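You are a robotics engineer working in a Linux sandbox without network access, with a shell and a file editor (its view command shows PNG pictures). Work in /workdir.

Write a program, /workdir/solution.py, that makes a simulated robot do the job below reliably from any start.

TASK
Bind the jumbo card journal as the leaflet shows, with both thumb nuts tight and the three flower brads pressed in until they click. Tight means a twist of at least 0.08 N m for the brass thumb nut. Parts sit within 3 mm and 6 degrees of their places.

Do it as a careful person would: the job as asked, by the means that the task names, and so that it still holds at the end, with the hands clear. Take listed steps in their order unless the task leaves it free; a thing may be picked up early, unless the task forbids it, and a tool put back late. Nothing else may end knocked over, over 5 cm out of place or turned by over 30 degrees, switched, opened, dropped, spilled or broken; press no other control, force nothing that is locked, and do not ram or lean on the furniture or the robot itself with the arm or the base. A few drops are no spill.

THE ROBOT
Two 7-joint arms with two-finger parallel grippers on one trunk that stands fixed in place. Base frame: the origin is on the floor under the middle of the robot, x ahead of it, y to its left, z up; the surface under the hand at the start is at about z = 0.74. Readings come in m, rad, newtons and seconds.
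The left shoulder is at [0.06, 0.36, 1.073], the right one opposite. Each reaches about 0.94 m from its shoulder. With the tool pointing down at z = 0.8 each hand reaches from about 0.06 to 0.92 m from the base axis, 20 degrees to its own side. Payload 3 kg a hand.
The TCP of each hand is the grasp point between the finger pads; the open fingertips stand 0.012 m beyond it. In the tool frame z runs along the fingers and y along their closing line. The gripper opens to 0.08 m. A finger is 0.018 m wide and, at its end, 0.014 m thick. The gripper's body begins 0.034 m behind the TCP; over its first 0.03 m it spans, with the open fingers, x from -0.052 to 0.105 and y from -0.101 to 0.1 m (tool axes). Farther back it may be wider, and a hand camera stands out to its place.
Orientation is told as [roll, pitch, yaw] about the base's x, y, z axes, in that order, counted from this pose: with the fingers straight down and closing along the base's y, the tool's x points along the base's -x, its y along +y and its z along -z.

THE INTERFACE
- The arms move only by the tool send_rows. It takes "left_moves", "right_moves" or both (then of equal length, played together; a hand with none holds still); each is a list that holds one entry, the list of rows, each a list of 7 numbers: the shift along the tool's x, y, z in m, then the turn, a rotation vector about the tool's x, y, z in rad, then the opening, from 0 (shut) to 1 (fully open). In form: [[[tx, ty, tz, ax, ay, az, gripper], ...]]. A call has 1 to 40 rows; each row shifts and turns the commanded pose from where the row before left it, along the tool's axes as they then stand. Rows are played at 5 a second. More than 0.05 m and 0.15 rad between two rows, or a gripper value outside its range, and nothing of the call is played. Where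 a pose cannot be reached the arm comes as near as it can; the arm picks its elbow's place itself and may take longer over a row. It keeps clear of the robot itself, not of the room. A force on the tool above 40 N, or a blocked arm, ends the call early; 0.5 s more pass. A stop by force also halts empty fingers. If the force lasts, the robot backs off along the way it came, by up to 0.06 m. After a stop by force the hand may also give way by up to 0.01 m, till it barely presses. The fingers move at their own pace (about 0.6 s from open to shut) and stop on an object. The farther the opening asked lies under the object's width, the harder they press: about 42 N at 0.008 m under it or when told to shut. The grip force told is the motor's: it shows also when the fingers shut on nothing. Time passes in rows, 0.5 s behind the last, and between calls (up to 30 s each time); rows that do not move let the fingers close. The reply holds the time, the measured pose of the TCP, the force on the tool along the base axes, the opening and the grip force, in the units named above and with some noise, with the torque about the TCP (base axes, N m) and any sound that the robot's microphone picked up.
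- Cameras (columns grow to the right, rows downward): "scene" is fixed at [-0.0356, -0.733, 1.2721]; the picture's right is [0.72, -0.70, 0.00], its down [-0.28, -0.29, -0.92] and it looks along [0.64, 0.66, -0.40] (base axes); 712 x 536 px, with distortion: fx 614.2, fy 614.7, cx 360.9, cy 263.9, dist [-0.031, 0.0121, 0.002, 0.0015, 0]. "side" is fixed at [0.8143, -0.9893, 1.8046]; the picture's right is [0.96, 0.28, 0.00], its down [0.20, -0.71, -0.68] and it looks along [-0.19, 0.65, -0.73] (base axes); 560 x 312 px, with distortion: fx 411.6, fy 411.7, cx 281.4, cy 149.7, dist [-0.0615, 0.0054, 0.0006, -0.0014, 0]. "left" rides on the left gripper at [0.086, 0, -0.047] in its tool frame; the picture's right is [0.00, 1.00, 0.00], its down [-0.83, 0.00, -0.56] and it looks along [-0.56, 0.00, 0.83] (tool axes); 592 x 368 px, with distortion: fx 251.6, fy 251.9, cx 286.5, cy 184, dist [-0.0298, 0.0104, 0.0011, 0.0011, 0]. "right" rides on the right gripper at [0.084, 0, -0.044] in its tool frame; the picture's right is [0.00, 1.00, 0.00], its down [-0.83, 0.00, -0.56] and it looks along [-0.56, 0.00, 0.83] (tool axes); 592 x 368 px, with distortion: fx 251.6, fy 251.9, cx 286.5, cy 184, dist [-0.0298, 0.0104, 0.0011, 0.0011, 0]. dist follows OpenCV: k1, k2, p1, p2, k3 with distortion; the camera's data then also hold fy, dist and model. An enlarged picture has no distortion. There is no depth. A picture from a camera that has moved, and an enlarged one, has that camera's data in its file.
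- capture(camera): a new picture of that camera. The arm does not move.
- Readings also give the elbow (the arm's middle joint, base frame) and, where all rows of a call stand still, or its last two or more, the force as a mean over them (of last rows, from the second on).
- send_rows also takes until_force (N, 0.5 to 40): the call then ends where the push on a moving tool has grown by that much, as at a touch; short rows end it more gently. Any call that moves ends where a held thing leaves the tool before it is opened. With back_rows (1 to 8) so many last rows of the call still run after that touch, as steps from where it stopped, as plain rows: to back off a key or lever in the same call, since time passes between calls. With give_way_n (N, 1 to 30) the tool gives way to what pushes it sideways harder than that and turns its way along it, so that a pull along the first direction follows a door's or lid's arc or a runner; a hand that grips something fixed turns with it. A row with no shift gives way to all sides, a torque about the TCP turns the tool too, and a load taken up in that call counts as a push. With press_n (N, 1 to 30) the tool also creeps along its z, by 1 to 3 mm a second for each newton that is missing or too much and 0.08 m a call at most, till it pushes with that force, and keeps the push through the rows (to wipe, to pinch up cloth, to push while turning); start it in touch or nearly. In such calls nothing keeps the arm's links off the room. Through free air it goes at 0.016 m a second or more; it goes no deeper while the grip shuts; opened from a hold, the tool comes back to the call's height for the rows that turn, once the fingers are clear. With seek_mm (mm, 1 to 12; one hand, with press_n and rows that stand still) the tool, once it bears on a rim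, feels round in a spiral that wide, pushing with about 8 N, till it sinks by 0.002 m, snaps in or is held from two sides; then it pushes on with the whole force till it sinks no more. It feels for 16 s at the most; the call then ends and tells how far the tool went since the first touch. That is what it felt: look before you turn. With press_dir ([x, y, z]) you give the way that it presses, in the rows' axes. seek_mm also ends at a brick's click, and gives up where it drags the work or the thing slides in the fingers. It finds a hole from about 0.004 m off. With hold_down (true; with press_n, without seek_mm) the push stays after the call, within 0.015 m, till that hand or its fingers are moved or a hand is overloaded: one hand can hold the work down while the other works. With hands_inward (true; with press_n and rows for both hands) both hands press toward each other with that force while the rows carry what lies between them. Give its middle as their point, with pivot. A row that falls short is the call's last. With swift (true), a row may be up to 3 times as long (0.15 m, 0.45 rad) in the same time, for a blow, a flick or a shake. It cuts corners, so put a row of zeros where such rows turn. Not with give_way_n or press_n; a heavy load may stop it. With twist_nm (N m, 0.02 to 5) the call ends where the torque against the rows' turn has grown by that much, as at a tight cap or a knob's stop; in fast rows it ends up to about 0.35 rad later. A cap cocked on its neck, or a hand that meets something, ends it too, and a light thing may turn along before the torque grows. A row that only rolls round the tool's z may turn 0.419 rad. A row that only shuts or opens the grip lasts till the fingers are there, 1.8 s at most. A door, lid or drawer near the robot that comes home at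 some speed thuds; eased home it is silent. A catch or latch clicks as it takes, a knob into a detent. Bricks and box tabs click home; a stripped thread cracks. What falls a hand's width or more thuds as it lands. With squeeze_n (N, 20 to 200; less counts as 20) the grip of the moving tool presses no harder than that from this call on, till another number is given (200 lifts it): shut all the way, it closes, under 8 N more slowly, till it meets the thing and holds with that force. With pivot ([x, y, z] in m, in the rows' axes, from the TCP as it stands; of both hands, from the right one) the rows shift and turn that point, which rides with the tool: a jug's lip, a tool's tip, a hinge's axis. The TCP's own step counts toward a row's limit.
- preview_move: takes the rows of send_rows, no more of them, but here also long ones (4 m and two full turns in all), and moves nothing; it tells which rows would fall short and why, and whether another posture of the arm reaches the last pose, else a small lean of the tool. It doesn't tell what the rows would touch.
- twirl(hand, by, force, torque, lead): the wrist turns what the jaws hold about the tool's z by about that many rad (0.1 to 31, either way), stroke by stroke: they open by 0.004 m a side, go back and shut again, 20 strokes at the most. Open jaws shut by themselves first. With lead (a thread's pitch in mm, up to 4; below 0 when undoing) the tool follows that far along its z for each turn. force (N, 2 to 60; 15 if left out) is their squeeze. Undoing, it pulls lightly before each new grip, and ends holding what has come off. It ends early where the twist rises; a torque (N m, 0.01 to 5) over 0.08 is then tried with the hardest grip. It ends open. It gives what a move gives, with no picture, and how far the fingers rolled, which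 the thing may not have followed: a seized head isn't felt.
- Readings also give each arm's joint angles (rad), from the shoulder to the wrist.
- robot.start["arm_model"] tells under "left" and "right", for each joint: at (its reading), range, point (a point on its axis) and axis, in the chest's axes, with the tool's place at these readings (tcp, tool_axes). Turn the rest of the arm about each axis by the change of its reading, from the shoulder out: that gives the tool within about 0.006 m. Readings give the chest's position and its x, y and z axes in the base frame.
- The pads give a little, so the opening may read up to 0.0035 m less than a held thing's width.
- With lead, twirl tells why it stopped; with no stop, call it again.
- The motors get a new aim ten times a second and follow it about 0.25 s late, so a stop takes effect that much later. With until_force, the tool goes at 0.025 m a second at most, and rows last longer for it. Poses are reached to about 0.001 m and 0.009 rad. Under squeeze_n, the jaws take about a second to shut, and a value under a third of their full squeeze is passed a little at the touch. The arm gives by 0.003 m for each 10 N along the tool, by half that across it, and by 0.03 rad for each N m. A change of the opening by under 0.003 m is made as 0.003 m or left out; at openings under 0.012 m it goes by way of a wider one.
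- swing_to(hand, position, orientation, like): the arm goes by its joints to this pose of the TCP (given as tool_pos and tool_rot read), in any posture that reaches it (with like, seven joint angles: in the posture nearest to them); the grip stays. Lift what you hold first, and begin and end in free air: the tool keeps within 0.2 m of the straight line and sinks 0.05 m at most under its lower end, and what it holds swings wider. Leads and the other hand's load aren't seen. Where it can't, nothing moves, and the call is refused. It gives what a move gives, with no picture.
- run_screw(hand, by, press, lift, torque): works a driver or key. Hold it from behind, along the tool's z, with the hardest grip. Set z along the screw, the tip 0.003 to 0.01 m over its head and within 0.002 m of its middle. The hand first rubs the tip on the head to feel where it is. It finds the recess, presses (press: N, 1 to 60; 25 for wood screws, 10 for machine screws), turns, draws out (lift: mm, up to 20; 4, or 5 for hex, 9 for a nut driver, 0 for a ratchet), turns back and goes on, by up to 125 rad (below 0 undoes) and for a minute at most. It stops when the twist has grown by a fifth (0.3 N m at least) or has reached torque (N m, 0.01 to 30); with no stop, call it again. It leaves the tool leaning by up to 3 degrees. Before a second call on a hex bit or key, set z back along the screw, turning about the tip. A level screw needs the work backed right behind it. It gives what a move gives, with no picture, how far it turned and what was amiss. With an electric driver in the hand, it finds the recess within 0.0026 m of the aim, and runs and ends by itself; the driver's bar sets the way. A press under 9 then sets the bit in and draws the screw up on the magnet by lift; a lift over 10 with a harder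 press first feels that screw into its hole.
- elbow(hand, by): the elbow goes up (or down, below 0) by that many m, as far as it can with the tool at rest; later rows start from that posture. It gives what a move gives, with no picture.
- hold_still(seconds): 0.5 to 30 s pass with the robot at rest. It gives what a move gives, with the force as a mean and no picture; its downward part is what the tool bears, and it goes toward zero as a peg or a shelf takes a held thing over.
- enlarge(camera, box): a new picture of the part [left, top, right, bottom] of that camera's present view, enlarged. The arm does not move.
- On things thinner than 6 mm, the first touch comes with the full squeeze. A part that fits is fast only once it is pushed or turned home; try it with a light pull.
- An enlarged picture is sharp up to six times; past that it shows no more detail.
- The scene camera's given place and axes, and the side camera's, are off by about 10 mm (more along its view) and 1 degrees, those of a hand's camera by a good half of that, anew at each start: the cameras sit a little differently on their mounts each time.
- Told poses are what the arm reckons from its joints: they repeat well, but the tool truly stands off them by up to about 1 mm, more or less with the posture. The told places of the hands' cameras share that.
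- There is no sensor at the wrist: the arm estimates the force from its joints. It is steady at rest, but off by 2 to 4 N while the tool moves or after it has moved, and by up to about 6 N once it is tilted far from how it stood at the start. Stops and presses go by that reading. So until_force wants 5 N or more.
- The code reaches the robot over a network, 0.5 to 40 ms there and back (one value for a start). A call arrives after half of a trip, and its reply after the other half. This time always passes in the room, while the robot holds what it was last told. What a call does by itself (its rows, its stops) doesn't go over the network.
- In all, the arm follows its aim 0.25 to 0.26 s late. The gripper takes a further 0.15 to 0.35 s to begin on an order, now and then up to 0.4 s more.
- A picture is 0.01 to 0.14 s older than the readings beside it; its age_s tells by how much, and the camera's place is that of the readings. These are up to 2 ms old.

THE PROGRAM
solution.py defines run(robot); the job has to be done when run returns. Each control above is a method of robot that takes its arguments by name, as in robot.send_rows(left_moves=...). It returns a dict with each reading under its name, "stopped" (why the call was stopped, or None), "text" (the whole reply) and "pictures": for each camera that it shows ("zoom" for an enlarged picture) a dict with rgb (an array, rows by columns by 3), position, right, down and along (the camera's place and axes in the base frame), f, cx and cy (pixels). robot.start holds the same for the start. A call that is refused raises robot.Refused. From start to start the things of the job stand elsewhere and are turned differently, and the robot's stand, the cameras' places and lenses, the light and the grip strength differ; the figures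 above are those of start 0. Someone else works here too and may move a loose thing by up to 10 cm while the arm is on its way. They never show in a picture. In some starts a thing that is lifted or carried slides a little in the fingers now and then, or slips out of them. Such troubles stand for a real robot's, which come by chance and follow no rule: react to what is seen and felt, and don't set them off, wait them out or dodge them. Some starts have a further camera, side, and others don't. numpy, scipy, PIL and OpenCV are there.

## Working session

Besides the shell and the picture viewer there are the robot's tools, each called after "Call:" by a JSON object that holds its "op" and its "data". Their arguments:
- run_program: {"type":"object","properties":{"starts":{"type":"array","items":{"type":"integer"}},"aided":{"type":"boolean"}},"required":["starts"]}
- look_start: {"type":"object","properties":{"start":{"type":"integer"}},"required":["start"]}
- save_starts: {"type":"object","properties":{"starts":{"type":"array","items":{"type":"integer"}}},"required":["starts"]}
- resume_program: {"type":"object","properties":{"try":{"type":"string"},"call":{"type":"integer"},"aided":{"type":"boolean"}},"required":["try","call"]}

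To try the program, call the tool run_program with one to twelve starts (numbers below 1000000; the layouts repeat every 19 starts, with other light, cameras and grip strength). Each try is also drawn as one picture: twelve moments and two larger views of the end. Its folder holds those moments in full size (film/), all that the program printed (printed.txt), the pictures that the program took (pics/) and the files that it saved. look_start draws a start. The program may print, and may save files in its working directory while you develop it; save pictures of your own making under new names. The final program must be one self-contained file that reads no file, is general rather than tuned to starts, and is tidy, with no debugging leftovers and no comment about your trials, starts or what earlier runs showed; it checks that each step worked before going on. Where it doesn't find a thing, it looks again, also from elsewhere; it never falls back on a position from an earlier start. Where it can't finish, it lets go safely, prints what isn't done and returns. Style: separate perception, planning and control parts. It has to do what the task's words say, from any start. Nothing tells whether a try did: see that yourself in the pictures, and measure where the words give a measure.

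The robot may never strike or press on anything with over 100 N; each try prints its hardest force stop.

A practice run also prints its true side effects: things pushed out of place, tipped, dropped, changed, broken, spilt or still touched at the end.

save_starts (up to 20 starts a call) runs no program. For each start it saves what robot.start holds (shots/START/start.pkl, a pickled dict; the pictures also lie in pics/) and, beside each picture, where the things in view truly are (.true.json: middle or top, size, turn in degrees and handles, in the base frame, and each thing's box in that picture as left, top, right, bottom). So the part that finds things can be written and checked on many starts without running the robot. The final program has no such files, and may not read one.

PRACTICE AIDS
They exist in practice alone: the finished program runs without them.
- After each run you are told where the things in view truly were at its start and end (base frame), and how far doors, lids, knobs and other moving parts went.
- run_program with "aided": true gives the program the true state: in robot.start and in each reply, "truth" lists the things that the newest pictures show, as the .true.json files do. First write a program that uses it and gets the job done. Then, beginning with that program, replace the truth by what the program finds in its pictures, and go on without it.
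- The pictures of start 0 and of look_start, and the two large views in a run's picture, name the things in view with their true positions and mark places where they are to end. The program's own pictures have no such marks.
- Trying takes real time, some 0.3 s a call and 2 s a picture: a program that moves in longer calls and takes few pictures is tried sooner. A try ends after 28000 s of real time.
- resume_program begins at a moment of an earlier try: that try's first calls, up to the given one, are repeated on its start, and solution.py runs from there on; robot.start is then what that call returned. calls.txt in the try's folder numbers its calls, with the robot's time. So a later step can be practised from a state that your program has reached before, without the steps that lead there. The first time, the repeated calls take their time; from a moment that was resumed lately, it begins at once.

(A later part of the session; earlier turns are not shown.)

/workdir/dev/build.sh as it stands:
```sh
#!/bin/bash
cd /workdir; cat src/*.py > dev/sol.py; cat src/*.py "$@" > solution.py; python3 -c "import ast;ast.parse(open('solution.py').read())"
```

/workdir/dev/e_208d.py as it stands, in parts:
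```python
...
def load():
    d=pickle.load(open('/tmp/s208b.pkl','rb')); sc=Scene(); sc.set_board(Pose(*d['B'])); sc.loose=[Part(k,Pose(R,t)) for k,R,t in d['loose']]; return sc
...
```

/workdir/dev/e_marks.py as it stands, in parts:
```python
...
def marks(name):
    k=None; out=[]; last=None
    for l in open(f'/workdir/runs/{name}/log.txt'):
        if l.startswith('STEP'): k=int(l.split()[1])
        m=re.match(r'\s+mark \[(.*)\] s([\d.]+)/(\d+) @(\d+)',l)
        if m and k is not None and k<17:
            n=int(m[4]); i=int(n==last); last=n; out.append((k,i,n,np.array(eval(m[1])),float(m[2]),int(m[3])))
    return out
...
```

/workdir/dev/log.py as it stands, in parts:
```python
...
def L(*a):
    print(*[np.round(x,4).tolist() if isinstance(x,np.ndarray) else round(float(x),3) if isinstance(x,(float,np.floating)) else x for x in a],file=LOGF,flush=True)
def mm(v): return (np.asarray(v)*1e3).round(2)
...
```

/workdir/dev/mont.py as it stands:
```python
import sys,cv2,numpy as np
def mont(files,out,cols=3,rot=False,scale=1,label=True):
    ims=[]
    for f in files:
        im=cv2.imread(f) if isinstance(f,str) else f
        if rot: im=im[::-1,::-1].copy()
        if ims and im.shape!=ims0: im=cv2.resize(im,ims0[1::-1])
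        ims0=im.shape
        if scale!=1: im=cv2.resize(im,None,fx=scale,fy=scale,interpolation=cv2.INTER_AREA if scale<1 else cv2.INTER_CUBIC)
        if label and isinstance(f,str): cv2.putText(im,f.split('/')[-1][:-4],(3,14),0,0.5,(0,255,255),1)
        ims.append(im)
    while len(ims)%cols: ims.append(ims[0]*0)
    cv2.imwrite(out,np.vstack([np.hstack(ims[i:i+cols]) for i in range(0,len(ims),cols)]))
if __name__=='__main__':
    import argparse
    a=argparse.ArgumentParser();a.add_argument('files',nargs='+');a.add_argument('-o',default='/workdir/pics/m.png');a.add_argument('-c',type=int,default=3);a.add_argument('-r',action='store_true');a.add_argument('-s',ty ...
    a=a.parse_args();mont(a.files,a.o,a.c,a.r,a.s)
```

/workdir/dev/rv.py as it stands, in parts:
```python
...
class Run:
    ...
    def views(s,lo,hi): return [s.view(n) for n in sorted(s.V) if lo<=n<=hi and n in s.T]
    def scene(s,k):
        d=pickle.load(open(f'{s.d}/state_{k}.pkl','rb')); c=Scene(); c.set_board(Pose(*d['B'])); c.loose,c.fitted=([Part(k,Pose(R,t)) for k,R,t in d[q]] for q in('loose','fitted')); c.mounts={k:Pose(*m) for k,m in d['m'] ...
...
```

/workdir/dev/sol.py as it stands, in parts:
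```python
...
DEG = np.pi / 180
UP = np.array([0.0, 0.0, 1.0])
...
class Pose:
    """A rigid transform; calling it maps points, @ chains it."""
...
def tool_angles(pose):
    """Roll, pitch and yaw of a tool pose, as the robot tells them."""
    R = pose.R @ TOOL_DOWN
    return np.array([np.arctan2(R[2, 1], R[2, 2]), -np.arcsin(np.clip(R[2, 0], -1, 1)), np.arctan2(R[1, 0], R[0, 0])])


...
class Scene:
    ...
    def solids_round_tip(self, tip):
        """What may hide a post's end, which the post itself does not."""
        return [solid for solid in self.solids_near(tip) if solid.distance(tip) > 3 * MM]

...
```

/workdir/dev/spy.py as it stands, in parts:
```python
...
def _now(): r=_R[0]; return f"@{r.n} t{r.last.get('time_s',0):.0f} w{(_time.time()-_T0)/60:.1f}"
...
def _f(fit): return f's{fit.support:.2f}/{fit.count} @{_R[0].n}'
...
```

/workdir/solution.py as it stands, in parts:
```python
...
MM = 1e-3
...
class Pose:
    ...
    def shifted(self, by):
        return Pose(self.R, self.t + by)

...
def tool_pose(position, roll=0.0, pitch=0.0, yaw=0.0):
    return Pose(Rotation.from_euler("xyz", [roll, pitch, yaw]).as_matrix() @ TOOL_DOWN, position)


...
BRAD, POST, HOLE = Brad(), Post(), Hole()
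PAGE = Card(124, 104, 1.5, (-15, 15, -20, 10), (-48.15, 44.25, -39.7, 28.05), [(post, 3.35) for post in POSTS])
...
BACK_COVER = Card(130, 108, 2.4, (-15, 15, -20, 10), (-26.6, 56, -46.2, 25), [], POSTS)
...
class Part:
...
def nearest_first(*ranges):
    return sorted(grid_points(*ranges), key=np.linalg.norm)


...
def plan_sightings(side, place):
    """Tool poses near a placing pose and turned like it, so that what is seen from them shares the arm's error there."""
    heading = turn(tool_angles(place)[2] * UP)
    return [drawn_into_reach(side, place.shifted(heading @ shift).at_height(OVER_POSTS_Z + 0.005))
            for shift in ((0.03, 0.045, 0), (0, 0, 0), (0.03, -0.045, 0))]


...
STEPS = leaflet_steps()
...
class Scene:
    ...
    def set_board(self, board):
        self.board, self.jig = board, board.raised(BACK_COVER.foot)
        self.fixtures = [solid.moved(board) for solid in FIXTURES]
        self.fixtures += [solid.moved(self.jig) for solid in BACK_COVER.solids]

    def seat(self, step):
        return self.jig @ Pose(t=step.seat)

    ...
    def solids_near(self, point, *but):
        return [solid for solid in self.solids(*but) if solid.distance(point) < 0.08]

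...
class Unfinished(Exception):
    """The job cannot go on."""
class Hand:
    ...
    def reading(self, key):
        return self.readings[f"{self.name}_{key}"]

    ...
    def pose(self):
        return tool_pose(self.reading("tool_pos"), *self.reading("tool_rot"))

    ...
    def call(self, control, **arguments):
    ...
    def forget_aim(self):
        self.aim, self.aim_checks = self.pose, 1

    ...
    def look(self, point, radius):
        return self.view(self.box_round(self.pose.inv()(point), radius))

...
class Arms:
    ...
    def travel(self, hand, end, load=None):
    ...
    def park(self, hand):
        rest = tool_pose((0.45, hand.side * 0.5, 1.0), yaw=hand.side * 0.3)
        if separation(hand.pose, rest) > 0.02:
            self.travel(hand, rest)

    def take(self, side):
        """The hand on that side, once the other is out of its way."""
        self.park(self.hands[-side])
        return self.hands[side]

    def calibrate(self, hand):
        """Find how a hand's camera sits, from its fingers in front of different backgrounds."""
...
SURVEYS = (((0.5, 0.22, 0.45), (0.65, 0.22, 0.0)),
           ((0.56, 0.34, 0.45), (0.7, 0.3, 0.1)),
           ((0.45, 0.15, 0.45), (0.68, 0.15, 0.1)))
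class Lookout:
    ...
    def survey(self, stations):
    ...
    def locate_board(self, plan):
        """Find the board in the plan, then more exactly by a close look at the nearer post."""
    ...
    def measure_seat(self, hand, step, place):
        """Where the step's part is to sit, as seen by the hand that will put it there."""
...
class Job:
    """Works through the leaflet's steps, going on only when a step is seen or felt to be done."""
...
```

```bash
cd /workdir; for s in 237 224 42 193 43 223; do echo == $s; grep -E "LEVEL|seat|mark|MISHAP" runs/024_start$s/log.txt | paste -sd' ' | sed 's/LEVEL/\n/g' | sed -E 's/@[0-9]+ t[0-9]+ w[0-9.]+//; s/ +/ /g'; done
```

```text
== 237
 mark [0.55, -0.48, -0.31] s0.88/216 @70 
 L -29 seat [0.07, -0.48, -0.68] z 751.7 0.2 s0.82/188 @73 
 L -29 seat [0.01, -0.12, 0.03] z 752.4 0.3 s0.85/192 @77 
 L -29 seat [0.11, -0.05, -0.34] z 752.1 0.6 s0.85/186 @81 
 L -81 seat [-0.26, -0.07, -0.23] z 752.2 0.2 s0.88/193 @85 
 L -81 seat [0.12, -0.05, -0.29] z 752.1 0.1 s0.79/193 @88 
 L -81 seat [0.07, 0.18, -0.46] z 751.9 0.1 s0.83/195 @91 
 R 32 seat [-0.21, 0.2, -0.8] z 751.6 0.6 s0.91/184 @98 
 R 32 seat [-0.21, 0.37, -0.87] z 751.5 0.6 s0.89/190 @101 
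 R 32 seat [0.07, 0.34, -1.18] z 751.2 0.3 s0.92/184 @104 
 R 84 seat [0.18, -0.24, -0.91] z 751.5 0.6 s0.88/192 @108 
 R 84 seat [0.38, -0.26, -1.34] z 751.1 0.2 s0.87/194 @112 
 R 84 seat [0.07, 0.48, -1.22] z 751.2 0.3 s0.90/192 @116
== 224
 mark [-0.33, 3.03, 0.23] s0.92/216 @71 
 L -22 seat [0.06, -0.27, -0.37] z 752.0 0.1 s0.84/187 @75 
 L -22 seat [0.03, -0.18, 0.07] z 752.5 0.2 s0.89/193 @78 
 L -22 seat [0.06, 0.17, -0.15] z 752.2 0.4 s0.88/186 @81 
 L -74 seat [0.02, 0.15, -0.15] z 752.2 0.1 s0.85/193 @84 
 L -74 seat [-0.03, 0.11, -0.38] z 752.0 0.1 s0.87/194 @88 
 L -74 seat [0.06, -0.08, -0.25] z 752.2 0.3 s0.82/193 @91 
 R 31 seat [0.77, -0.16, 1.23] z 753.6 0.7 s0.73/193 @96 
 R 31 seat [0.69, -0.09, 1.83] z 754.2 0.5 s0.86/192 @100 
 R 31 seat [0.91, -0.47, 1.38] z 753.8 0.2 s0.94/192 @103 
 R 83 seat [1.16, 0.2, 1.23] z 753.6 0.2 s0.86/191 @106 
 R 83 seat [0.82, 0.05, 1.72] z 754.1 0.3 s0.78/195 @109 
 R 83 seat [0.96, 0.1, 1.33] z 753.7 0.1 s0.81/194 @113
== 42
 mark [-0.74, -2.12, -0.6] s0.89/216 @70 
 L -29 seat [0.14, 0.02, -0.9] z 751.5 0.4 s0.87/189 @73 
 L -29 seat [0.06, -0.2, 0.14] z 752.5 0.2 s0.89/193 @76 
 L -29 seat [0.16, -0.01, -0.83] z 751.6 0.5 s0.88/190 @80 
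 L -81 seat [-0.51, -0.0, -0.7] z 751.7 0.1 s0.87/193 @84 
 L -81 seat [-0.48, -0.19, -0.54] z 751.9 0.3 s0.79/192 @88 
 L -81 seat [-0.19, -0.35, -0.62] z 751.8 0.4 s0.86/195 @91 
 R 32 seat [-0.37, 1.26, -0.05] z 752.4 0.1 s0.89/184 @97 
 R 32 seat [-0.39, 1.2, -0.06] z 752.3 0.1 s0.92/189 @100 
 R 32 seat [-0.33, 1.22, -0.27] z 752.1 0.2 s0.89/183 @103 
 R 84 seat [-0.05, 1.12, -0.01] z 752.4 0.2 s0.88/193 @106 
 R 84 seat [-0.42, 1.19, -0.06] z 752.3 0.1 s0.87/192 @109 
 R 84 seat [-0.52, 1.22, -0.28] z 752.1 0.0 s0.88/192 @113
== 193
 mark [1.69, 1.54, 0.09] s0.92/216 @72 
 L -31 seat [0.17, -0.21, -0.24] z 752.2 0.1 s0.86/190 @75 
 L -31 seat [-0.04, -0.04, 0.27] z 752.7 0.4 s0.88/193 @78 
 L -31 seat [0.1, -0.01, -0.08] z 752.3 0.2 s0.89/190 @82 
 L -82 seat [0.1, -0.05, -0.28] z 752.1 0.2 s0.87/192 @85 
 L -82 seat [0.3, -0.16, -0.17] z 752.2 0.0 s0.78/193 @89 
 L -82 seat [0.1, -0.01, 0.11] z 752.5 0.2 s0.81/195 @92 
 R 27 seat [-0.22, -0.32, 0.64] z 753.0 1.8 s0.58/183 @98 
 R 27 seat [0.15, -1.21, -0.94] z 751.5 1.0 s0.81/188 @101 
 R 27 seat [0.17, -1.02, -1.55] z 750.9 0.3 s0.81/183 @105 
 R 78 seat [0.5, 0.23, -0.2] z 752.2 1.0 s0.57/190 @109 
 R 78 seat [0.47, -1.02, -1.47] z 750.9 0.2 s0.80/191 @113 
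 R 78 seat [0.22, -1.5, -1.38] z 751.0 0.1 s0.91/187 @116
== 43
 mark [-0.03, 1.34, 0.08] s0.89/216 @69 
 L -24 seat [0.2, -0.26, -0.44] z 752.0 0.2 s0.88/189 @72 
 L -24 seat [0.17, 0.17, 0.1] z 752.5 0.1 s0.88/193 @75 
 L -24 seat [-0.0, 0.15, -0.14] z 752.3 0.3 s0.87/188 @78 
 L -75 seat [-0.08, -0.29, -0.56] z 751.8 0.2 s0.92/193 @82 
 L -75 seat [0.33, -0.17, -0.3] z 752.1 0.2 s0.84/194 @85 
 L -75 seat [-0.12, -0.26, -0.13] z 752.3 0.1 s0.82/195 @88 
 R 33 seat [-0.16, -0.26, -1.09] z 751.3 0.1 s0.86/191 @93 
 R 33 seat [-0.15, -0.11, -0.61] z 751.8 0.3 s0.90/190 @97 
 R 33 seat [-0.13, -0.08, -0.69] z 751.7 0.2 s0.87/190 @100 
 R 85 seat [-0.23, -0.05, -0.97] z 751.4 0.3 s0.86/195 @104 
 R 85 seat [-0.2, -0.23, -0.9] z 751.5 0.2 s0.89/194 @107 
 R 85 seat [-0.23, -0.15, -0.71] z 751.7 0.2 s0.87/194 @110
== 223
 mark [0.32, 1.48, 0.31] s0.92/216 @68 
 L -31 seat [0.05, -0.01, -0.32] z 752.1 0.2 s0.84/187 @71 
 L -31 seat [-0.0, -0.06, 0.22] z 752.6 0.2 s0.87/191 @74 
 L -31 seat [-0.06, 0.18, 0.22] z 752.6 0.4 s0.87/187 @77 
 L -82 seat [0.13, 0.05, -0.17] z 752.2 0.1 s0.90/193 @81 
 L -82 seat [0.17, 0.24, 0.13] z 752.5 0.0 s0.85/194 @85 
 L -82 seat [0.04, 0.19, 0.2] z 752.6 0.2 s0.81/194 @88 
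 R 27 seat [-0.03, -1.3, -0.02] z 752.4 0.7 s0.80/184 @95 
 R 27 seat [-0.06, -1.18, -0.53] z 751.9 0.8 s0.86/189 @98 
 R 27 seat [-0.17, -1.19, -1.16] z 751.2 0.1 s0.92/181 @101 
 R 78 seat [0.59, -1.2, -0.74] z 751.7 0.5 s0.85/189 @104 
 R 78 seat [0.07, -1.16, -1.1] z 751.3 0.2 s0.85/190 @107 
 R 78 seat [-0.04, -1.4, -1.14] z 751.3 0.1 s0.90/188 @110
```

```bash
cd /workdir; grep mount runs/023_start237/log.txt runs/024_start237/log.txt; grep -E "STEP| try |mark|seat|lower False|MISHAP" runs/023_start237/log.txt | cut -c1-130 | head -130
```

```text
runs/023_start237/log.txt:mount [88.21, 8.19, -50.02] s0.98/144 @4
runs/023_start237/log.txt:mount [88.28, 8.15, -49.97] s1.00/144 @11
runs/023_start237/log.txt:mount [88.35, 7.79, -49.85] s1.00/288 @13
runs/023_start237/log.txt:mount [82.85, 2.85, -51.66] s1.00/144 @15
runs/023_start237/log.txt:mount [82.91, 2.86, -51.63] s1.00/144 @22
runs/023_start237/log.txt:mount [83.18, 3.11, -51.17] s1.00/288 @24
runs/024_start237/log.txt:mount [88.21, 8.19, -50.02] s0.98/144 @4
runs/024_start237/log.txt:mount [88.28, 8.15, -49.98] s1.00/144 @11
runs/024_start237/log.txt:mount [88.36, 7.79, -49.84] s1.00/288 @13
runs/024_start237/log.txt:mount [82.85, 2.85, -51.66] s1.00/144 @15
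runs/024_start237/log.txt:mount [82.91, 2.86, -51.64] s1.00/144 @22
runs/024_start237/log.txt:mount [83.19, 3.11, -51.16] s1.00/288 @24
  mark [0.61, -0.46, -0.19] s0.90/216 @71
STEP 0 brown bead @229 t183 w3.3
 try [0.56, 0.043, 0.754] 0.3 L final [0, 0, -45] [0, 0, -30] c0.8 @229 t183 w3.5
  mark [-0.18, 0.35, -0.05] s0.92/216 @239
  seat [0.04, -0.35, -0.15] z 756.7 0.9 s0.90/79 @256
STEP 1 brown bead @256 t221 w4.2
 try [0.629, -0.094, 0.754] 0.6 L final [0, 0, -105] [0, 1, -30] c0.8 @256 t221 w4.3
  mark [-0.53, -0.23, -0.05] s0.91/216 @265
  seat [-0.26, -0.31, 0.35] z 757.2 1.0 s0.95/78 @283
STEP 2 green page @283 t258 w7.2
 try [0.593, 0.165, 0.751] 0.1 L final [0, 0, -90] [0, 0, -90] c0.7 @293 t296 w7.6
  mark [-0.63, 0.73, -0.04] s0.95/216 @306
  mark [-0.61, -0.03, -0.29] s0.89/216 @306
  seat [1.32, 0.06, 0.42] z 763.2 0.1 s0.95/173 @331
STEP 3 white bead @331 t330 w8.3
 try [0.759, 0.045, 0.755] 0.3 L final [0, 0, -60] [0, 0, -30] c0.7 @331 t330 w8.4
  mark [0.17, 0.12, -0.22] s0.92/216 @340
  seat [-0.26, -0.03, -0.25] z 766.9 0.5 s0.94/79 @358
STEP 4 white bead @358 t362 w9.0
 try [0.623, -0.147, 0.754] 0.3 L final [0, 0, -90] [0, 0, -30] c0.8 @358 t362 w9.1
  mark [-0.45, -0.36, 0.16] s0.93/216 @367
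  seat [0.17, -0.01, 0.72] z 768.3 0.7 s0.94/79 @385
STEP 5 pink page @385 t393 w9.6
 try [0.728, 0.326, 0.751] 0.3 L final [0, 0, 83] [0, 0, -90] c1.1 @396 t403 w9.7
  mark [-0.43, 0.26, 0.16] s0.93/216 @408
  mark [-0.52, -0.43, -0.09] s0.89/216 @408
  seat [0.3, 0.15, 0.59] z 774.0 0.2 s0.86/174 @432
STEP 6 brown bead @432 t450 w10.8
 try [0.473, 0.047, 0.744] 0.2 L final [0, 0, -75] [0, 0, -30] c0.8 @432 t450 w10.9
  mark [-0.45, 0.19, -0.13] s0.91/216 @441
  seat [0.39, -0.34, 0.41] z 778.2 1.1 s0.92/79 @458
STEP 7 brown bead @458 t482 w11.6
 try [0.46, 0.008, 0.744] 0.2 L final [0, 0, -90] [0, 0, -30] c0.8 @458 t482 w11.6
  mark [-0.49, -0.35, -0.16] s0.93/216 @468
  seat [0.27, -0.45, -0.56] z 777.2 0.4 s0.97/79 @485
STEP 8 yellow page @485 t514 w12.2
 try [0.569, 0.331, 0.751] 0.0 L final [0, 0, -169] [0, 0, -90] c1.1 @495 t523 w12.4
  mark [-0.48, 0.28, -0.14] s0.92/216 @509
  mark [-0.62, -0.16, -0.48] s0.92/216 @509
  seat [-0.23, -0.18, 0.07] z 783.7 0.0 s0.94/174 @533
STEP 9 white bead @533 t559 w13.3
 try [0.384, -0.237, 0.745] 0.2 R final [0, 0, 60] [0, 0, 30] c0.6 @533 t559 w13.3
  mark [-0.13, 2.07, 1.0] s0.88/216 @546
  seat [-0.28, 0.32, 1.29] z 790.7 0.6 s0.95/75 @563
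STEP 10 white bead @563 t599 w14.5
 try [0.502, 0.192, 0.747] 89.3 L stage [0, -30, 7] [0, 48, -43] c7.1 @563 t599 w14.5
  lower False [0.57, 0.49, 1.66] [2.0, -0.5, 3.9] gap 13.4
 try [0.443, -0.003, 0.745] 0.3 L final [0, 0, -90] [0, 0, -30] c0.6 @588 t634 w15.3
  mark [-0.55, -0.18, 0.38] s0.91/216 @599
  seat [0.44, 0.66, 0.16] z 788.9 0.2 s0.97/78 @617
STEP 11 blue page @617 t667 w16.1
 try [0.737, 0.164, 0.751] 0.1 L final [0, 0, -90] [0, 0, -90] c0.7 @629 t678 w16.3
  mark [-0.28, 0.13, 0.52] s0.92/180 @642
  mark [-0.24, -0.13, 0.09] s0.96/180 @642
  seat [0.32, -0.05, 0.11] z 794.8 0.3 s0.90/167 @666
STEP 12 brown bead @666 t715 w17.3
 try [0.572, -0.282, 0.756] 0.5 R final [0, 0, 0] [0, 0, 30] c0.8 @666 t715 w17.3
  mark [0.2, 1.65, -0.6] s0.84/168 @679
  lower False [0.13, 0.93, 2.49] [-2.5, -1.0, 5.2] gap 13.4
  lower False [0.24, 0.55, 1.95] [-1.2, -0.3, 5.0] gap 13.4
  lower False [0.5, 0.54, 2.58] [-1.3, -1.6, 4.8] gap 13.4
  MISHAP it does not go into its place @714 t776 w20.3
 try [0.441, 0.001, 0.745] 0.3 L final [0, 0, -90] [0, 0, -30] c0.5 @730 t793 w20.7
  mark [-0.29, 0.11, 0.17] s0.91/174 @744
  seat [0.62, 0.28, -0.47] z 798.6 0.7 s0.97/79 @761
STEP 13 brown bead @761 t831 w21.7
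 try [0.692, -0.357, 0.75] 49.1 R final [0, 42, -91] [0, -7, 45] c2.2 @761 t831 w21.7
  mark [0.05, 0.94, 1.0] s0.89/186 @773
  seat [0.56, 0.01, 0.64] z 800.5 0.6 s0.99/79 @790
STEP 14 front cover @790 t871 w22.9
 try [0.738, -0.129, 0.762] 0.2 R final [0, 0, 0] [0, 0, 0] c1.4 @799 t879 w23.1
  mark [0.3, 1.89, -0.6] s0.85/144 @811
  mark [0.25, 1.77, 1.0] s0.92/150 @811
  lower False [0.03, 0.52, 1.85] [-2.0, -0.8, 3.3] gap 39.3
  lower False [0.93, -0.08, 2.05] [-0.9, -0.2, 2.8] gap 39.3
  lower False [0.57, 0.3, 2.0] [-0.6, -0.2, 1.7] gap 39.3
  lower False [0.47, -0.2, 1.8] [-0.7, -0.9, 2.0] gap 39.3
  lower False [0.22, 0.48, 1.66] [-1.0, -0.4, 3.0] gap 39.3
  lower False [0.82, -0.02, 1.86] [-0.3, -0.3, 2.5] gap 39.3
  MISHAP it does not go into its place @855 t947 w29.2
  lower False [0.75, -0.12, 1.66] [-1.9, -1.2, 1.7] gap 39.3
 try [0.39, -0.0, 0.743] 0.1 L final [0, 0, -42] [0, 0, -90] c0.8 @871 t965 w29.5
  mark [-0.31, 0.12, 0.42] s0.91/144 @887
  mark [-0.32, -0.21, 0.21] s0.94/144 @887
  seat [-0.14, -0.64, -0.36] z 805.8 0.4 s0.87/209 @911
STEP 15 nut @911 t1003 w30.3
 try [0.684, -0.237, 0.758] 0.2 R final [0, 0, 60] [0, 0, 30] c0.2 @911 t1003 w30.3
  mark [0.17, 1.53, 1.0] s0.87/144 @923
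  seat [-0.08, 0.16, 1.78] z 821.4 0.3 s0.91/102 @940
  seat [-0.54, -0.69, 1.44] z 821.1 0.6 s0.49/311 @952
  seat [-0.12, 0.29, -0.01] z 819.3 0.2 s0.91/101 @967
  seat [-0.04, 0.11, -2.69] z 816.7 0.3 s0.91/103 @976
  seat [0.42, -0.05, -2.08] z 814.6 0.4 s0.88/104 @984
  seat [0.36, 0.32, 0.37] z 814.9 0.2 s0.93/104 @988
STEP 16 nut @988 t1164 w48.4
 try [0.783, -0.3, 0.759] 0.1 R final [0, 0, 45] [0, 0, 45] c0.2 @988 t1164 w48.4
  mark [0.84, 1.46, 1.0] s0.89/144 @1000
  seat [-0.23, -0.14, 1.48] z 821.1 0.2 s0.93/101 @1017
  seat [0.34, -0.42, -0.12] z 821.0 0.6 s0.91/103 @1021
  seat [-0.17, -0.07, -2.44] z 818.6 0.7 s0.95/100 @1030
  seat [0.33, -0.38, -2.09] z 816.5 0.6 s0.98/99 @1039
  seat [-0.15, -0.22, 0.03] z 816.5 0.7 s0.98/101 @1046
  seat [-0.16, 0.23, -0.03] z 816.5 0.5 s0.92/101 @1054
  seat [0.1, 0.13, 1.41] z 817.9 1.0 s0.91/102 @1059
  seat [0.1, 0.0, -1.74] z 816.2 0.5 s0.94/99 @1068
  seat [-0.06, 0.39, 0.15] z 816.3 0.5 s0.94/102 @1075
  seat [0.04, 0.36, 0.02] z 816.3 0.4 s0.98/102 @1082
  seat [0.35, 0.58, 0.41] z 816.7 0.7 s0.94/101 @1090
  seat [0.02, 0.5, 0.59] z 817.3 0.4 s0.95/102 @1095
  seat [0.27, -0.13, -1.03] z 816.3 0.5 s0.96/101 @1104
  seat [-0.06, 0.1, -0.01] z 816.3 0.5 s0.95/101 @1110
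  seat [0.15, -0.0, -0.04] z 816.2 0.6 s0.95/102 @1117
  seat [-0.34, 0.21, 0.55] z 816.8 0.6 s0.92/101 @1125
```

```bash
cd /workdir; ls runs/023_start237 | head -40; sed -n 1,3p runs/023_start237/calls.txt | cut -c1-300; ls runs/023_start237/pics | head -5; f=$(ls runs/023_start237/pics/*.json 2>/dev/null | head -1); [ -n "$f" ] && cat $f | head -c 600
```

```text
calls.txt
film
film.png
log.txt
pics
printed.txt
solution.py
state_0.pkl
state_1.pkl
state_10.pkl
state_11.pkl
state_12.pkl
state_13.pkl
state_14.pkl
state_15.pkl
state_16.pkl
state_2.pkl
state_3.pkl
state_4.pkl
state_5.pkl
state_6.pkl
state_7.pkl
state_8.pkl
state_9.pkl
truth.txt
views.pkl
1 0.1 s capture
2 0.1 s capture
3 0.1 s enlarge
000_left.json
000_left.png
000_right.json
000_right.png
000_scene.json
{"position": [0.4835, 0.1037, 1.0594], "right": [0.0011, 1.0, 0.0007], "down": [0.8272, -0.0012, 0.5619], "along": [0.5619, 0.0, -0.8272], "f": 251.6, "cx": 286.5, "cy": 184.0, "fy": 251.9, "dist": [-0.0298, 0.0104, 0.0011, 0.0011, 0], "model": "radial", "age_s": 0.074}
```

```bash
cd /workdir; sed -n 7,40p runs/023_start237/log.txt | cut -c1-110; cat > /tmp/a.py <<'EOF'
from rv import *
for name in ('023_start237','024_start237'):
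    r=Run(name); m=r.scene(0).mounts
    print(name)
    for n in sorted(r.V):
        if 24<n<232 or 535<n<565:
            f,c,R,t,mR,mt,gap=r.V[n]
            if np.allclose(mt,m[-1].t) and np.linalg.norm(t)>0: print(n,t.round(3),(tool_angles(Pose(R,t))/DEG).round(),end=' | ')
    print()
EOF
dev/py /tmp/a.py | cut -c1-2600
```

```text
SURVEY @24 t8 w0.2
  mark [0.61, -0.46, -0.19] s0.90/216 @71
 card green page [0.593, 0.165, 0.751] 0 0.4 s0.97/451 @71
 card pink page [0.728, 0.327, 0.752] 173 0.4 s0.90/278 @71
 card yellow page [0.569, 0.331, 0.751] -79 0.3 s0.98/245 @71
 card blue page [0.737, 0.165, 0.751] 0 0.7 s0.95/443 @71
 card front cover [0.736, -0.13, 0.76] 0 0.2 s0.93/556 @71
 found brown bead [0.56, 0.043, 0.754] 0.3 @80
 found brown bead [0.473, 0.047, 0.744] 0.2 @92
 found white bead [0.759, 0.045, 0.755] 0.3 @103
 found brown bead [0.46, 0.008, 0.744] 0.2 @112
 found brad [0.539, -0.044, 0.759] 0.2 @121
 found brown bead [0.629, -0.094, 0.754] 0.6 @134
 found white bead [0.623, -0.147, 0.754] 0.3 @145
 found brad [0.546, -0.153, 0.759] 0.5 @155
 found brad [0.501, -0.157, 0.747] 93.2 @164
 found white bead [0.384, -0.237, 0.745] 0.2 @175
 found nut [0.684, -0.237, 0.758] 0.2 @185
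 found brown bead [0.572, -0.282, 0.756] 0.5 @195
 found nut [0.783, -0.3, 0.759] 0.1 @206
 found brown bead [0.692, -0.357, 0.75] 49.1 @217
 found white bead [0.502, 0.192, 0.747] 89.3 @229
STEP 0 brown bead @229 t183 w3.3
 try [0.56, 0.043, 0.754] 0.3 L final [0, 0, -45] [0, 0, -30] c0.8 @229 t183 w3.5
  mark [-0.18, 0.35, -0.05] s0.92/216 @239
  below [0.4, -0.4, -0.23] s0.99/86 @242
  shut 13.8 [0.36, 0.33, 1.24]
  inhand [-0.24, -0.06, 10.76] d [-0.24, -0.06, 1.01] [1.2, 0.9, -0.0] s0.99/56 @248
  inhand [-0.22, -0.07, 10.74] d [0.01, -0.01, -0.02] [-0.1, -0.1, -0.0] s0.97/56 @250
  lower True [0.27, -0.09, 0.04] [-1.1, -1.0, 2.2] gap 13.8
  inhand [-0.37, -0.07, 10.87] d [-0.15, -0.01, 0.13] [0.2, 0.2, -0.0] s0.92/56 @252
  lower True [0.17, 0.01, 0.41] [0.0, -1.0, 3.4] gap 13.8
  seat [0.04, -0.35, -0.15] z 756.7 0.9 s0.90/79 @256
STEP 1 brown bead @256 t221 w4.2
023_start237
36 [ 0.556 -0.22   1.03 ] [ 0. 26.  0.] | 37 [ 0.556 -0.22   1.03 ] [ 0. 26.  0.] | 38 [ 0.556 -0.22   1.03 ] [ 0. 26.  0.] | 39 [ 0.556 -0.22   1.03 ] [ 0. 26.  0.] | 40 [ 0.556 -0.22   1.03 ] [ 0. 26.  0.] | 41 [ 0.556 -0.22   1.03 ] [ 0. 26.  0.] | 53 [ 0.735 -0.22   1.064] [-0.  0. -0.] | 54 [ 0.735 -0.22   1.064] [-0.  0. -0.] | 55 [ 0.735 -0.22   1.064] [-0.  0. -0.] | 56 [ 0.735 -0.22   1.064] [-0.  0. -0.] | 57 [ 0.735 -0.22   1.064] [-0.  0. -0.] | 58 [ 0.735 -0.22   1.064] [-0.  0. -0.] | 128 [ 0.678 -0.166  0.826] [-0. -0. 25.] | 131 [ 0.648 -0.005  0.844] [-0. -0. 25.] | 134 [ 0.594 -0.114  0.811] [-0. -0. 25.] | 138 [ 0.668 -0.221  0.826] [-0. -0. 21.] | 142 [ 0.651 -0.058  0.844] [-0. -0. 21.] | 145 [ 0.589 -0.163  0.811] [-0. -0. 21.] | 149 [ 0.594 -0.224  0.825] [-0. -0. 23.] | 152 [ 0.57  -0.062  0.844] [-0. -0. 23.] | 155 [ 0.513 -0.169  0.811] [-0. -0. 23.] | 158 [ 0.552 -0.225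  0.815] [-0. -0. 25.] | 161 [ 0.523 -0.064  0.834] [-0. -0. 25.] | 164 [ 0.434 -0.189  0.834] [-0. -0. 25.] | 168 [ 0.427 -0.31   0.816] [ 0. -0. 21.] | 171 [ 0.409 -0.147  0.834] [ 0. -0. 21.] | 175 [ 0.313 -0.266  0.834] [ 0.  0. 21.] | 178 [ 0.714 -0.317  0.826] [ 0. -0. 11.] | 182 [ 0.725 -0.154  0.844] [ 0.  0. 11.] | 185 [ 0.646 -0.248  0.812] [ 0.  0. 11.] | 188 [ 0.598 -0.363  0.826] [-0.  0.  9.] | 191 [ 0.616 -0.2    0.844] [-0. -0.  9.] | 195 [ 0.533 -0.29   0.812] [-0.  0.  9.] | 199 [ 0.802 -0.385  0.826] [0. 0. 5.] | 203 [ 0.79  -0.221  0.826] [ 0. -0.  5.] | 206 [ 0.743 -0.307  0.811] [ 0. -0.  5.] | 210 [ 0.706 -0.442  0.816] [-0. -0.  0.] | 214 [ 0.746 -0.282  0.835] [-0. -0.  0.] | 217 [ 0.614 -0.36   0.834] [-0.  0.  0.] | 539 [0.701 0.062 0.855] [-0. -0. 30.] | 542 [0.749 0.038 0.855] [ 0. -0. 30.] | 546 [0.702 0.115 0.854] [ 0. -0. 30.] | 549 [ 0.384 -0.236  0.783] [-0. -0. 60.] | 563 [0.701 0.064 0.85 ] [ 1. -1. 30.] | 
024_start237
36 [ 0.556 -0.219  1.03 ] [ 0. 25. -0.] | 37 [ 0.556 -0.219  1.03 ] [ 0. 25. -0.] | 38 [ 0.556 -0.219  1.03 ] [ 0. 25. -0.] | 39 [ 0.556 -0.219  1.03 ] [ 0. 25. -0.] | 40 [ 0.556 -0.219  1.03 ] [ 0. 25. -0.] | 41 [ 0.556 -0.219  1.03 ] [ 0. 25. -0.] | 52 [ 0.735 -0.219  1.063] [0. 0. 0.] | 53 [ 0.735 -0.219  1.063] [0. 0. 0.] | 54 [ 0.735 -0.219  1.063] [0. 0. 0.] | 55 [ 0.735 -0.219  1.063] [0. 0. 0.] | 56 [ 0.735 -0.219  1.063] [0. 0. 0.] | 57 [ 0.735 -0.219  1.063] [0. 0. 0.] | 98 [0.665 0.073 0.854] [-0. -0. 32.] | 101 [0.664 0.02  0.855] [-0. -0. 32.] | 104 [ 0.714 -0.002  0.854] [-0. -0. 32.] | 108 [0.623 0.054 0.855] [ 0. -0. 84.] | 112 [0.664 0.019 0.855] [ 0. -0. 84.] | 116 [0.713 0.044 0.854] [ 0. -0. 84.] | 
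```

```bash
cd /workdir; cat > dev/t_post.py <<'EOF'


import os
def _bind(j):
    s=j.scene; h=j.arms.hands[-1]
    if h.readings['time_s']>100:
        d=pickle.loads(bytes.fromhex(_STATE)); s.set_board(Pose(*d['B'])); s.loose,s.fitted=([Part(k,Pose(R,t)) for k,R,t in d[q]] for q in('loose','fitted'))
        for k,g in j.arms.hands.items(): g.mount=Pose(*d['m'][k])
        top,shape=s.seat(STEPS[8]),PAGE
    else:
        for g in j.arms.hands.values(): j.arms.calibrate(g)
        j.lookout.locate_board(j.lookout.survey(SURVEYS[0])); top,shape=s.jig,BACK_COVER
    h=j.arms.take(-1)
    def gauge(tag):
        L('GAUGE',tag,_now(),h.reading('joint angles'),h.reading('elbow'))
        post=s.seat(STEPS[9]).t
        with suppress(Mishap): j.lookout.measure_seat(h,STEPS[9],tool_pose(post,yaw=30*DEG))
        L(' joints',h.reading('joint angles'))
        for p in (post,s.jig.t):
            for tool in plan_sightings(-1,tool_pose(p,yaw=30*DEG))[:2]:
                j.arms.travel(h,tool)
                f=best_fit([h.look(top.t,0.08)],shape,[top.shifted(2*MM*g) for g in nearest_first((-1,0,1),(-1,0,1),(0,))],3*MM,[0.003]*3+[0.03]*3,s.solids_near(top.t)[:0],enough=0.85)
                L(' card',tool.t.round(3),mm(f.pose.t-top.t),_f(f),h.reading('joint angles'))
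    gauge('first')
    for by in (0.1,-0.2):
        with suppress(Mishap): h.call(h.robot.elbow,hand='right',by=by)
        h.forget_aim(); gauge(f'elbow {by}')
    j.arms.park(h); j.arms.calibrate(h)
    raise Unfinished('diagnostic end')
Job.bind=_bind
_bf=best_fit
def best_fit(v,shape,*a,**k):
    f=_bf(v,shape,*a,**k)
    if shape is POST: L(' post',mm(f.pose.t),_f(f))
    return f
EOF
echo "_STATE='$(python3 -c "print(open('runs/023_start237/state_9.pkl','rb').read().hex())")'" > /tmp/state.py; dev/build.sh dev/log.py dev/spy.py dev/t_post.py /tmp/state.py; python3 -c "import ast;ast.parse(open('/workdir/solution.py').read())"
```

```text
(no output)
```

Call:
{"op": "resume_program", "data": {"try": "023_start237", "call": 546, "aided": true}}

```text
start 237: the program ran to its end; ended at 629 s after 84 calls; force stops 0; side effects: none; picture: runs/025_start237/film.png
truly, at the start (base frame, m): brown spacer bead middle [0.629, -0.094, 0.754], turned -76.0 degrees; brown spacer bead middle [0.56, 0.043, 0.754], turned 169.0 degrees; green fern page middle [0.593, 0.165, 0.755], turned -90.0 degrees; white spacer bead middle [0.759, 0.045, 0.754], turned 44.0 degrees; white spacer bead middle [0.384, -0.237, 0.744], turned -22.0 degrees; pink aster page middle [0.728, 0.327, 0.755], turned 83.0 degrees; brown spacer bead middle [0.691, -0.358, 0.748], turned -16.0 degrees; brown spacer bead middle [0.473, 0.047, 0.744], turned -50.0 degrees; yellow daisy page middle [0.569, 0.331, 0.755], turned -169.0 degrees; white spacer bead middle [0.623, -0.147, 0.754], turned 38.0 degrees; white spacer bead middle [0.502, 0.192, 0.747], turned -83.0 degrees; blue finch page middle [0.737, 0.165, 0.755], turned -90.0 degrees; brown spacer bead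 middle [0.571, -0.282, 0.754], turned -14.0 degrees; brown spacer bead middle [0.46, 0.008, 0.744], turned 54.0 degrees; front cover middle [0.737, -0.13, 0.764], turned -90.0 degrees; brass thumb nut middle [0.683, -0.238, 0.757], turned 33.0 degrees
truly, at the end (base frame, m): brown spacer bead middle [0.628, 0.062, 0.757], turned -9.0 degrees; brown spacer bead middle [0.701, 0.063, 0.757], turned -177.0 degrees; green fern page middle [0.666, 0.02, 0.767], turned -89.0 degrees; white spacer bead middle [0.7, 0.062, 0.767], turned 80.0 degrees; white spacer bead middle [0.384, -0.237, 0.744], turned -22.0 degrees; pink aster page middle [0.665, 0.02, 0.777], turned -90.0 degrees; brown spacer bead middle [0.691, -0.358, 0.748], turned -16.0 degrees; brown spacer bead middle [0.701, 0.062, 0.778], turned -6.0 degrees; yellow daisy page middle [0.665, 0.02, 0.788], turned -90.0 degrees; white spacer bead middle [0.629, 0.062, 0.767], turned 100.0 degrees; white spacer bead middle [0.502, 0.192, 0.747], turned -83.0 degrees; blue finch page middle [0.737, 0.165, 0.755], turned -90.0 degrees; brown spacer bead middle [0.571, -0.282, 0.754], turned -14.0 degrees; brown spacer bead middle [0.628, 0.062, 0.778], turned 115.0 degrees; front cover middle [0.737, -0.13, 0.764], turned -90.0 degrees; brass thumb nut middle [0.683, -0.238, 0.757], turned 33.0 degrees
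Stopped (diagnostic end). Not done: brown bead, brown bead, green page, white bead, white bead, pink page, brown bead, brown bead, yellow page, white bead, white bead, blue page, brown bead, brown bead, front cover, nut, nut, brad, brad, brad.
```

```bash
cd /workdir; cut -c1-170 runs/025_start237/log.txt
```

```text
GAUGE first @2 t574 w8.7 [-2.171, -1.312, 2.279, 0.75, 0.862, 1.323, -0.112] [0.292, -0.132, 1.102]
 post [700.39, 63.82, 817.92] s0.92/216 @11
  mark [-0.36, 1.91, 1.0] s0.92/216 @11
 joints [-2.272, -1.297, 2.292, 0.778, 0.838, 1.314, -0.234]
 card [0.701, 0.114, 0.855] [-0.77, 1.79, 2.26] s0.89/97 @14 [-2.171, -1.309, 2.286, 0.75, 0.846, 1.325, -0.108]
 card [0.701, 0.062, 0.855] [0.16, 1.66, 2.06] s0.95/143 @17 [-2.063, -1.183, 2.251, 1.094, 0.871, 1.216, -0.269]
 card [0.668, 0.074, 0.855] [0.33, 1.48, 2.07] s0.94/172 @20 [-1.969, -1.105, 2.271, 1.251, 0.843, 1.152, -0.265]
 card [0.665, 0.02, 0.855] [0.43, 1.63, 2.48] s0.89/179 @23 [-1.927, -1.028, 2.238, 1.452, 0.86, 1.086, -0.382]
   # 24 elbow {'hand': 'right', 'by': 0.1} {}
GAUGE elbow 0.1 @24 t590 w8.9 [-2.328, -0.794, 2.824, 1.492, 0.288, 0.902, -0.124] [0.271, -0.174, 1.2389]
 post [700.67, 63.72, 817.74] s0.90/216 @34
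  mark [-0.09, 1.8, 1.0] s0.90/216 @34
 joints [-2.206, -1.255, 2.426, 0.782, 0.712, 1.278, -0.089]
 card [0.701, 0.114, 0.855] [-0.46, 1.74, 2.21] s0.89/97 @37 [-2.206, -1.257, 2.426, 0.782, 0.712, 1.276, -0.089]
 card [0.701, 0.062, 0.855] [0.11, 1.7, 2.34] s0.94/144 @41 [-2.121, -1.122, 2.388, 1.105, 0.733, 1.168, -0.23]
 card [0.668, 0.074, 0.855] [0.18, 1.19, 2.06] s0.92/172 @45 [-2.018, -1.056, 2.368, 1.262, 0.744, 1.11, -0.236]
 card [0.665, 0.02, 0.855] [0.29, 1.26, 2.43] s0.89/179 @48 [-2.0, -0.955, 2.363, 1.464, 0.731, 1.026, -0.333]
   # 49 elbow {'hand': 'right', 'by': -0.2} {}
GAUGE elbow -0.2 @49 t607 w9.2 [-1.733, -1.686, 1.478, 1.415, 1.698, 1.642, -0.524] [0.1921, -0.0632, 1.0441]
 post [699.95, 64.36, 818.28] s0.92/216 @59
  mark [-0.8, 2.45, 1.0] s0.92/216 @59
 joints [-2.084, -1.534, 1.698, 0.712, 1.45, 1.515, -0.166]
 card [0.701, 0.114, 0.855] [-1.09, 2.31, 2.13] s0.90/98 @62 [-2.084, -1.534, 1.698, 0.712, 1.45, 1.515, -0.166]
 card [0.701, 0.062, 0.855] [-0.19, 2.38, 2.25] s0.93/143 @65 [-1.934, -1.506, 1.7, 1.056, 1.452, 1.491, -0.365]
 card [0.668, 0.074, 0.855] [-0.29, 2.43, 2.13] s0.92/170 @69 [-1.805, -1.489, 1.702, 1.211, 1.45, 1.478, -0.387]
 card [0.665, 0.02, 0.855] [-0.21, 2.31, 2.58] s0.91/179 @72 [-1.745, -1.443, 1.728, 1.414, 1.421, 1.438, -0.52]
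mount [82.88, 2.78, -51.67] s1.00/144 @76
mount [82.88, 2.78, -51.67] s1.00/144 @82
mount [83.18, 3.08, -51.17] s1.00/288 @84
END @84 t628 w9.6
```

```bash
cd /workdir; cat dev/e_marks.py; dev/build.sh dev/log.py dev/spy.py
```

```text
"""refit all post measurements of logged runs"""
from rv import *
import re,time,os
def marks(name):
    k=None; out=[]; last=None
    for l in open(f'/workdir/runs/{name}/log.txt'):
        if l.startswith('STEP'): k=int(l.split()[1])
        m=re.match(r'\s+mark \[(.*)\] s([\d.]+)/(\d+) @(\d+)',l)
        if m and k is not None and k<17:
            n=int(m[4]); i=int(n==last); last=n; out.append((k,i,n,np.array(eval(m[1])),float(m[2]),int(m[3])))
    return out
if __name__=='__main__':
  for d in sorted(glob.glob('/workdir/runs/'+sys.argv[1]))[int(sys.argv[2])::2]:
    name=os.path.basename(d); r=Run(name); rows=[]
    for k,i,n,off,s,c in marks(name):
        if k<int(sys.argv[3]) or s<0.5: continue
        sc=r.scene(k); pts=sc.jig(STEPS[k].points); m=len(pts); vs=r.views(n-30,n)[-3*m:][i::m]; p=pts[i]
        t=time.time(); f=fit_landmark(vs,POST,p,[b for b in sc.solids_near(p) if b.distance(p)>3*MM]); t=time.time()-t
        rows.append((k,i,off,s,c,(f.pose.t-p)*1e3,f.support,f.count,t))
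    pickle.dump(rows,open(f'/tmp/marks_{name}.pkl','wb'))
    A=np.array([np.r_[x[2],x[3],x[5],x[6],x[8]] for x in rows])
    print(name,'old z',A[:,2].min().round(1),A[:,2].max().round(1),'s',A[:,3].min(),'new z',A[:,6].min().round(1),A[:,6].max().round(1),'s',np.percentile(A[:,7],[0,10,50]).round(2),'dxy',np.abs(A[:,:2]-A[:,4:6]).max().round(2),'t',A[:,8].mean().round(1),A[:,8].max().round(1),flush=True)
```

```bash
cd /workdir; cat > dev/e_postz.py <<'EOF'
from rv import *
from e_marks import marks
import os
out={}
for name in sys.argv[2:]:
    r=Run(name); rows=[]
    for k,i,n,off,s,c in marks(name):
        if s<0.5: continue
        sc=r.scene(k); pts=sc.jig(STEPS[k].points); m=len(pts); vs=r.views(n-30,n)[-3*m:][i::m]; p=pts[i]
        B=sc.solids_round_tip(p); h='L' if np.allclose(r.V[vs[0].n][5],sc.mounts[1].t) else 'R'
        q=p+off*MM*(1,1,0); fits=[]
        for dz in (3,2,1,0,-1,-2):
            f=best_fit(vs,POST,[Pose(t=q+dz*MM*UP)],1*MM,[0.003]*3+[1e-4]*3,B,0.1*MM); fits.append(np.r_[(f.pose.t-p)*1e3,f.support])
        rows.append((k,h,off,s,np.array(fits)))
    out[name]=rows
pickle.dump(out,open(sys.argv[1],'wb'))
EOF
(dev/py dev/e_postz.py /tmp/pz0.pkl 023_start237 023_start223 019_start193 017_start43 017_start50 023_start225 019_start196 023_start236 & dev/py dev/e_postz.py /tmp/pz1.pkl 023_start224 023_start226 017_start42 017_start57 023_start229 019_start191 019_start198 023_start231; wait) 2>&1 | tail -5
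cat > /tmp/b.py <<'EOF'
import pickle,numpy as np
D={**pickle.load(open('/tmp/pz0.pkl','rb')),**pickle.load(open('/tmp/pz1.pkl','rb'))}
for name,rows in D.items():
    for h in 'LR':
        z=[(k,f[f[:,3].argmax(),2]) for k,g,off,s,f in rows if g==h]
        if z: print(name,h,' '.join(f'{v:.1f}' for k,v in z))
for k,h,off,s,f in D['023_start237'][-8:]: print(k,h,off,s,' '.join(f'{a[2]:.1f}/{a[3]:.2f}' for a in f))
EOF
python3 /tmp/b.py
```

```text
023_start237 L -0.1 -0.0 -0.1 0.3 -0.2 0.2 -0.3 -0.1 -0.1 -0.2 -0.1 -0.5 0.4 0.0 0.0 0.2 0.4 0.1
023_start237 R 2.3 2.3 2.2 -0.9 2.7 -1.5 2.4
023_start223 L 0.4 0.3 0.7 0.5 0.0 0.4 -2.1 0.5 0.2 0.5 0.7 0.5 0.2 1.0 0.9
023_start223 R -0.4 -0.1 0.1 -0.6 -0.3 -0.4 0.3
019_start193 L 0.5 -0.0 -0.3 0.2 -0.2 -0.1 -2.1 0.2 0.0 0.2 -2.0 1.0 -0.3 0.0 -0.1 0.3 0.5 0.0 0.9 0.4
019_start193 R -0.7 -1.0 -0.6 -1.0 -0.5 -1.0 -1.0 -0.7 -0.6
017_start43 L -0.1 -0.1 -0.4 -0.1 0.3 0.1 0.3 -0.5 0.2 0.1 -0.3 -0.8 -0.3 0.4 0.0 -0.5 -0.2
017_start43 R -0.9 -0.5 -0.5 -0.6 -0.4 -0.5
017_start50 L 0.1 -0.1 -0.0 -0.3 0.1 0.3 0.1 -0.2 0.0 0.4 0.6 0.4 -0.1 0.3 -0.3 -0.3
017_start50 R 0.4 0.5 -1.3 0.2 0.7
023_start225 L 0.0 -0.2 -0.1 -0.1 -0.3 -0.1 0.0 0.0 0.2 0.1 0.5 -0.1 0.5 0.1 -0.1 0.1 0.2 0.3 0.2 0.4
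023_start225 R -0.2 -0.1 -1.9 0.1
019_start196 L 0.6 0.3 0.7 0.5 3.6 0.4 0.6 0.3
019_start196 R 0.4 0.5 -0.1 0.0 0.1 0.5 -0.3 0.2 0.2 0.0 0.0 0.0 0.4 0.2
023_start236 L -0.7 -0.6 -0.9 -0.9 -0.9 -0.8 -1.0 -0.9 -0.9 -0.8 -0.2 -0.5 -0.7 -0.3 -0.2 -0.8 2.1 -0.0 -0.4
023_start236 R -0.0 -0.3 0.2
023_start224 L 0.1 0.5 0.0 0.7 -0.3 -0.1 0.6 0.7 0.1 -0.1 0.6 0.7 -0.3 -0.0 0.2 -0.2 -0.1 0.4
023_start224 R 1.1 0.9 -2.0 0.8 1.1
023_start226 L -0.3 -0.5 -0.1 -0.5 -0.1 -0.4 -0.3 0.1 0.0 -0.6 -0.7 0.0
023_start226 R 0.4 0.6 0.4 0.5 0.3 0.2 0.6 0.3 0.8 0.3
017_start42 L 0.0 -0.5 -0.8 -2.1 -2.3 -0.8 -2.1 -0.4 -1.1 0.0 -2.0 -0.1 -0.7 -0.6
017_start42 R 0.3 0.0 0.1 -0.2 0.2 0.2 0.1 0.1 -0.0 0.1
017_start57 L -0.9 0.1 -0.4 -1.0 -0.4 -0.7 -0.1 0.2 -0.8 -0.4
017_start57 R 0.6 0.5 0.9 0.5 0.6 0.5 0.5 0.7 -1.9 -2.2 0.7 1.0
023_start229 R 0.2 0.2 0.6 0.4 0.3 0.3 0.4 0.1 0.2 0.7 0.3 0.1 0.1 0.2 0.3 0.5 0.3 0.2 0.3 0.0 0.8 0.3
019_start191 R -0.3 -0.4 -0.0 -0.1 -0.2 -0.2 0.2 0.1 -0.2 -0.3 -0.0 0.0 -0.1 0.0 0.1 0.3 -0.1 -0.5 -0.3 -0.4 -0.2 -0.2
019_start198 L 0.4 0.4 0.1 0.7 0.5 0.1 -0.1 0.2 0.3 0.5 0.5 0.2 0.1 -0.2 -0.2 -0.1 0.5 0.3 0.3 -0.1
019_start198 R 0.2 -2.5 0.2 0.3
023_start231 L 0.0 -0.1 -0.5 0.0 0.2 0.8 0.6 0.4 -0.1 0.8 0.3 -0.1 0.6 0.5
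023_start231 R 0.2 0.0 -0.2 -0.0 -0.2 -0.6 -0.9 -0.1 -0.2
12 L [-0.29  0.11  0.17] 0.91 3.0/0.72 2.1/0.67 0.3/0.89 0.2/0.91 0.2/0.90 -2.6/0.76
13 R [0.05 0.94 1.  ] 0.89 2.4/0.86 2.2/0.90 1.2/0.74 -0.1/0.80 -1.1/0.85 -2.3/0.81
14 R [ 0.3   1.89 -0.6 ] 0.85 2.5/0.78 2.0/0.80 1.9/0.81 -0.1/0.81 -0.9/0.86 -1.8/0.79
14 R [0.25 1.77 1.  ] 0.92 2.7/0.79 2.7/0.79 1.1/0.79 0.4/0.74 -1.2/0.68 -1.9/0.71
14 L [-0.31  0.12  0.42] 0.91 1.1/0.75 0.4/0.89 0.4/0.89 0.4/0.89 0.4/0.89 -0.6/0.82
14 L [-0.32 -0.21  0.21] 0.94 3.9/0.82 0.6/0.90 0.6/0.90 0.1/0.93 0.1/0.92 -2.2/0.68
15 R [0.17 1.53 1.  ] 0.87 2.3/0.69 2.3/0.70 2.3/0.69 -0.3/0.66 -1.1/0.72 -1.5/0.73
16 R [0.84 1.46 1.  ] 0.89 2.5/0.85 2.4/0.89 2.3/0.87 -0.2/0.77 -1.0/0.84 -1.8/0.74
```

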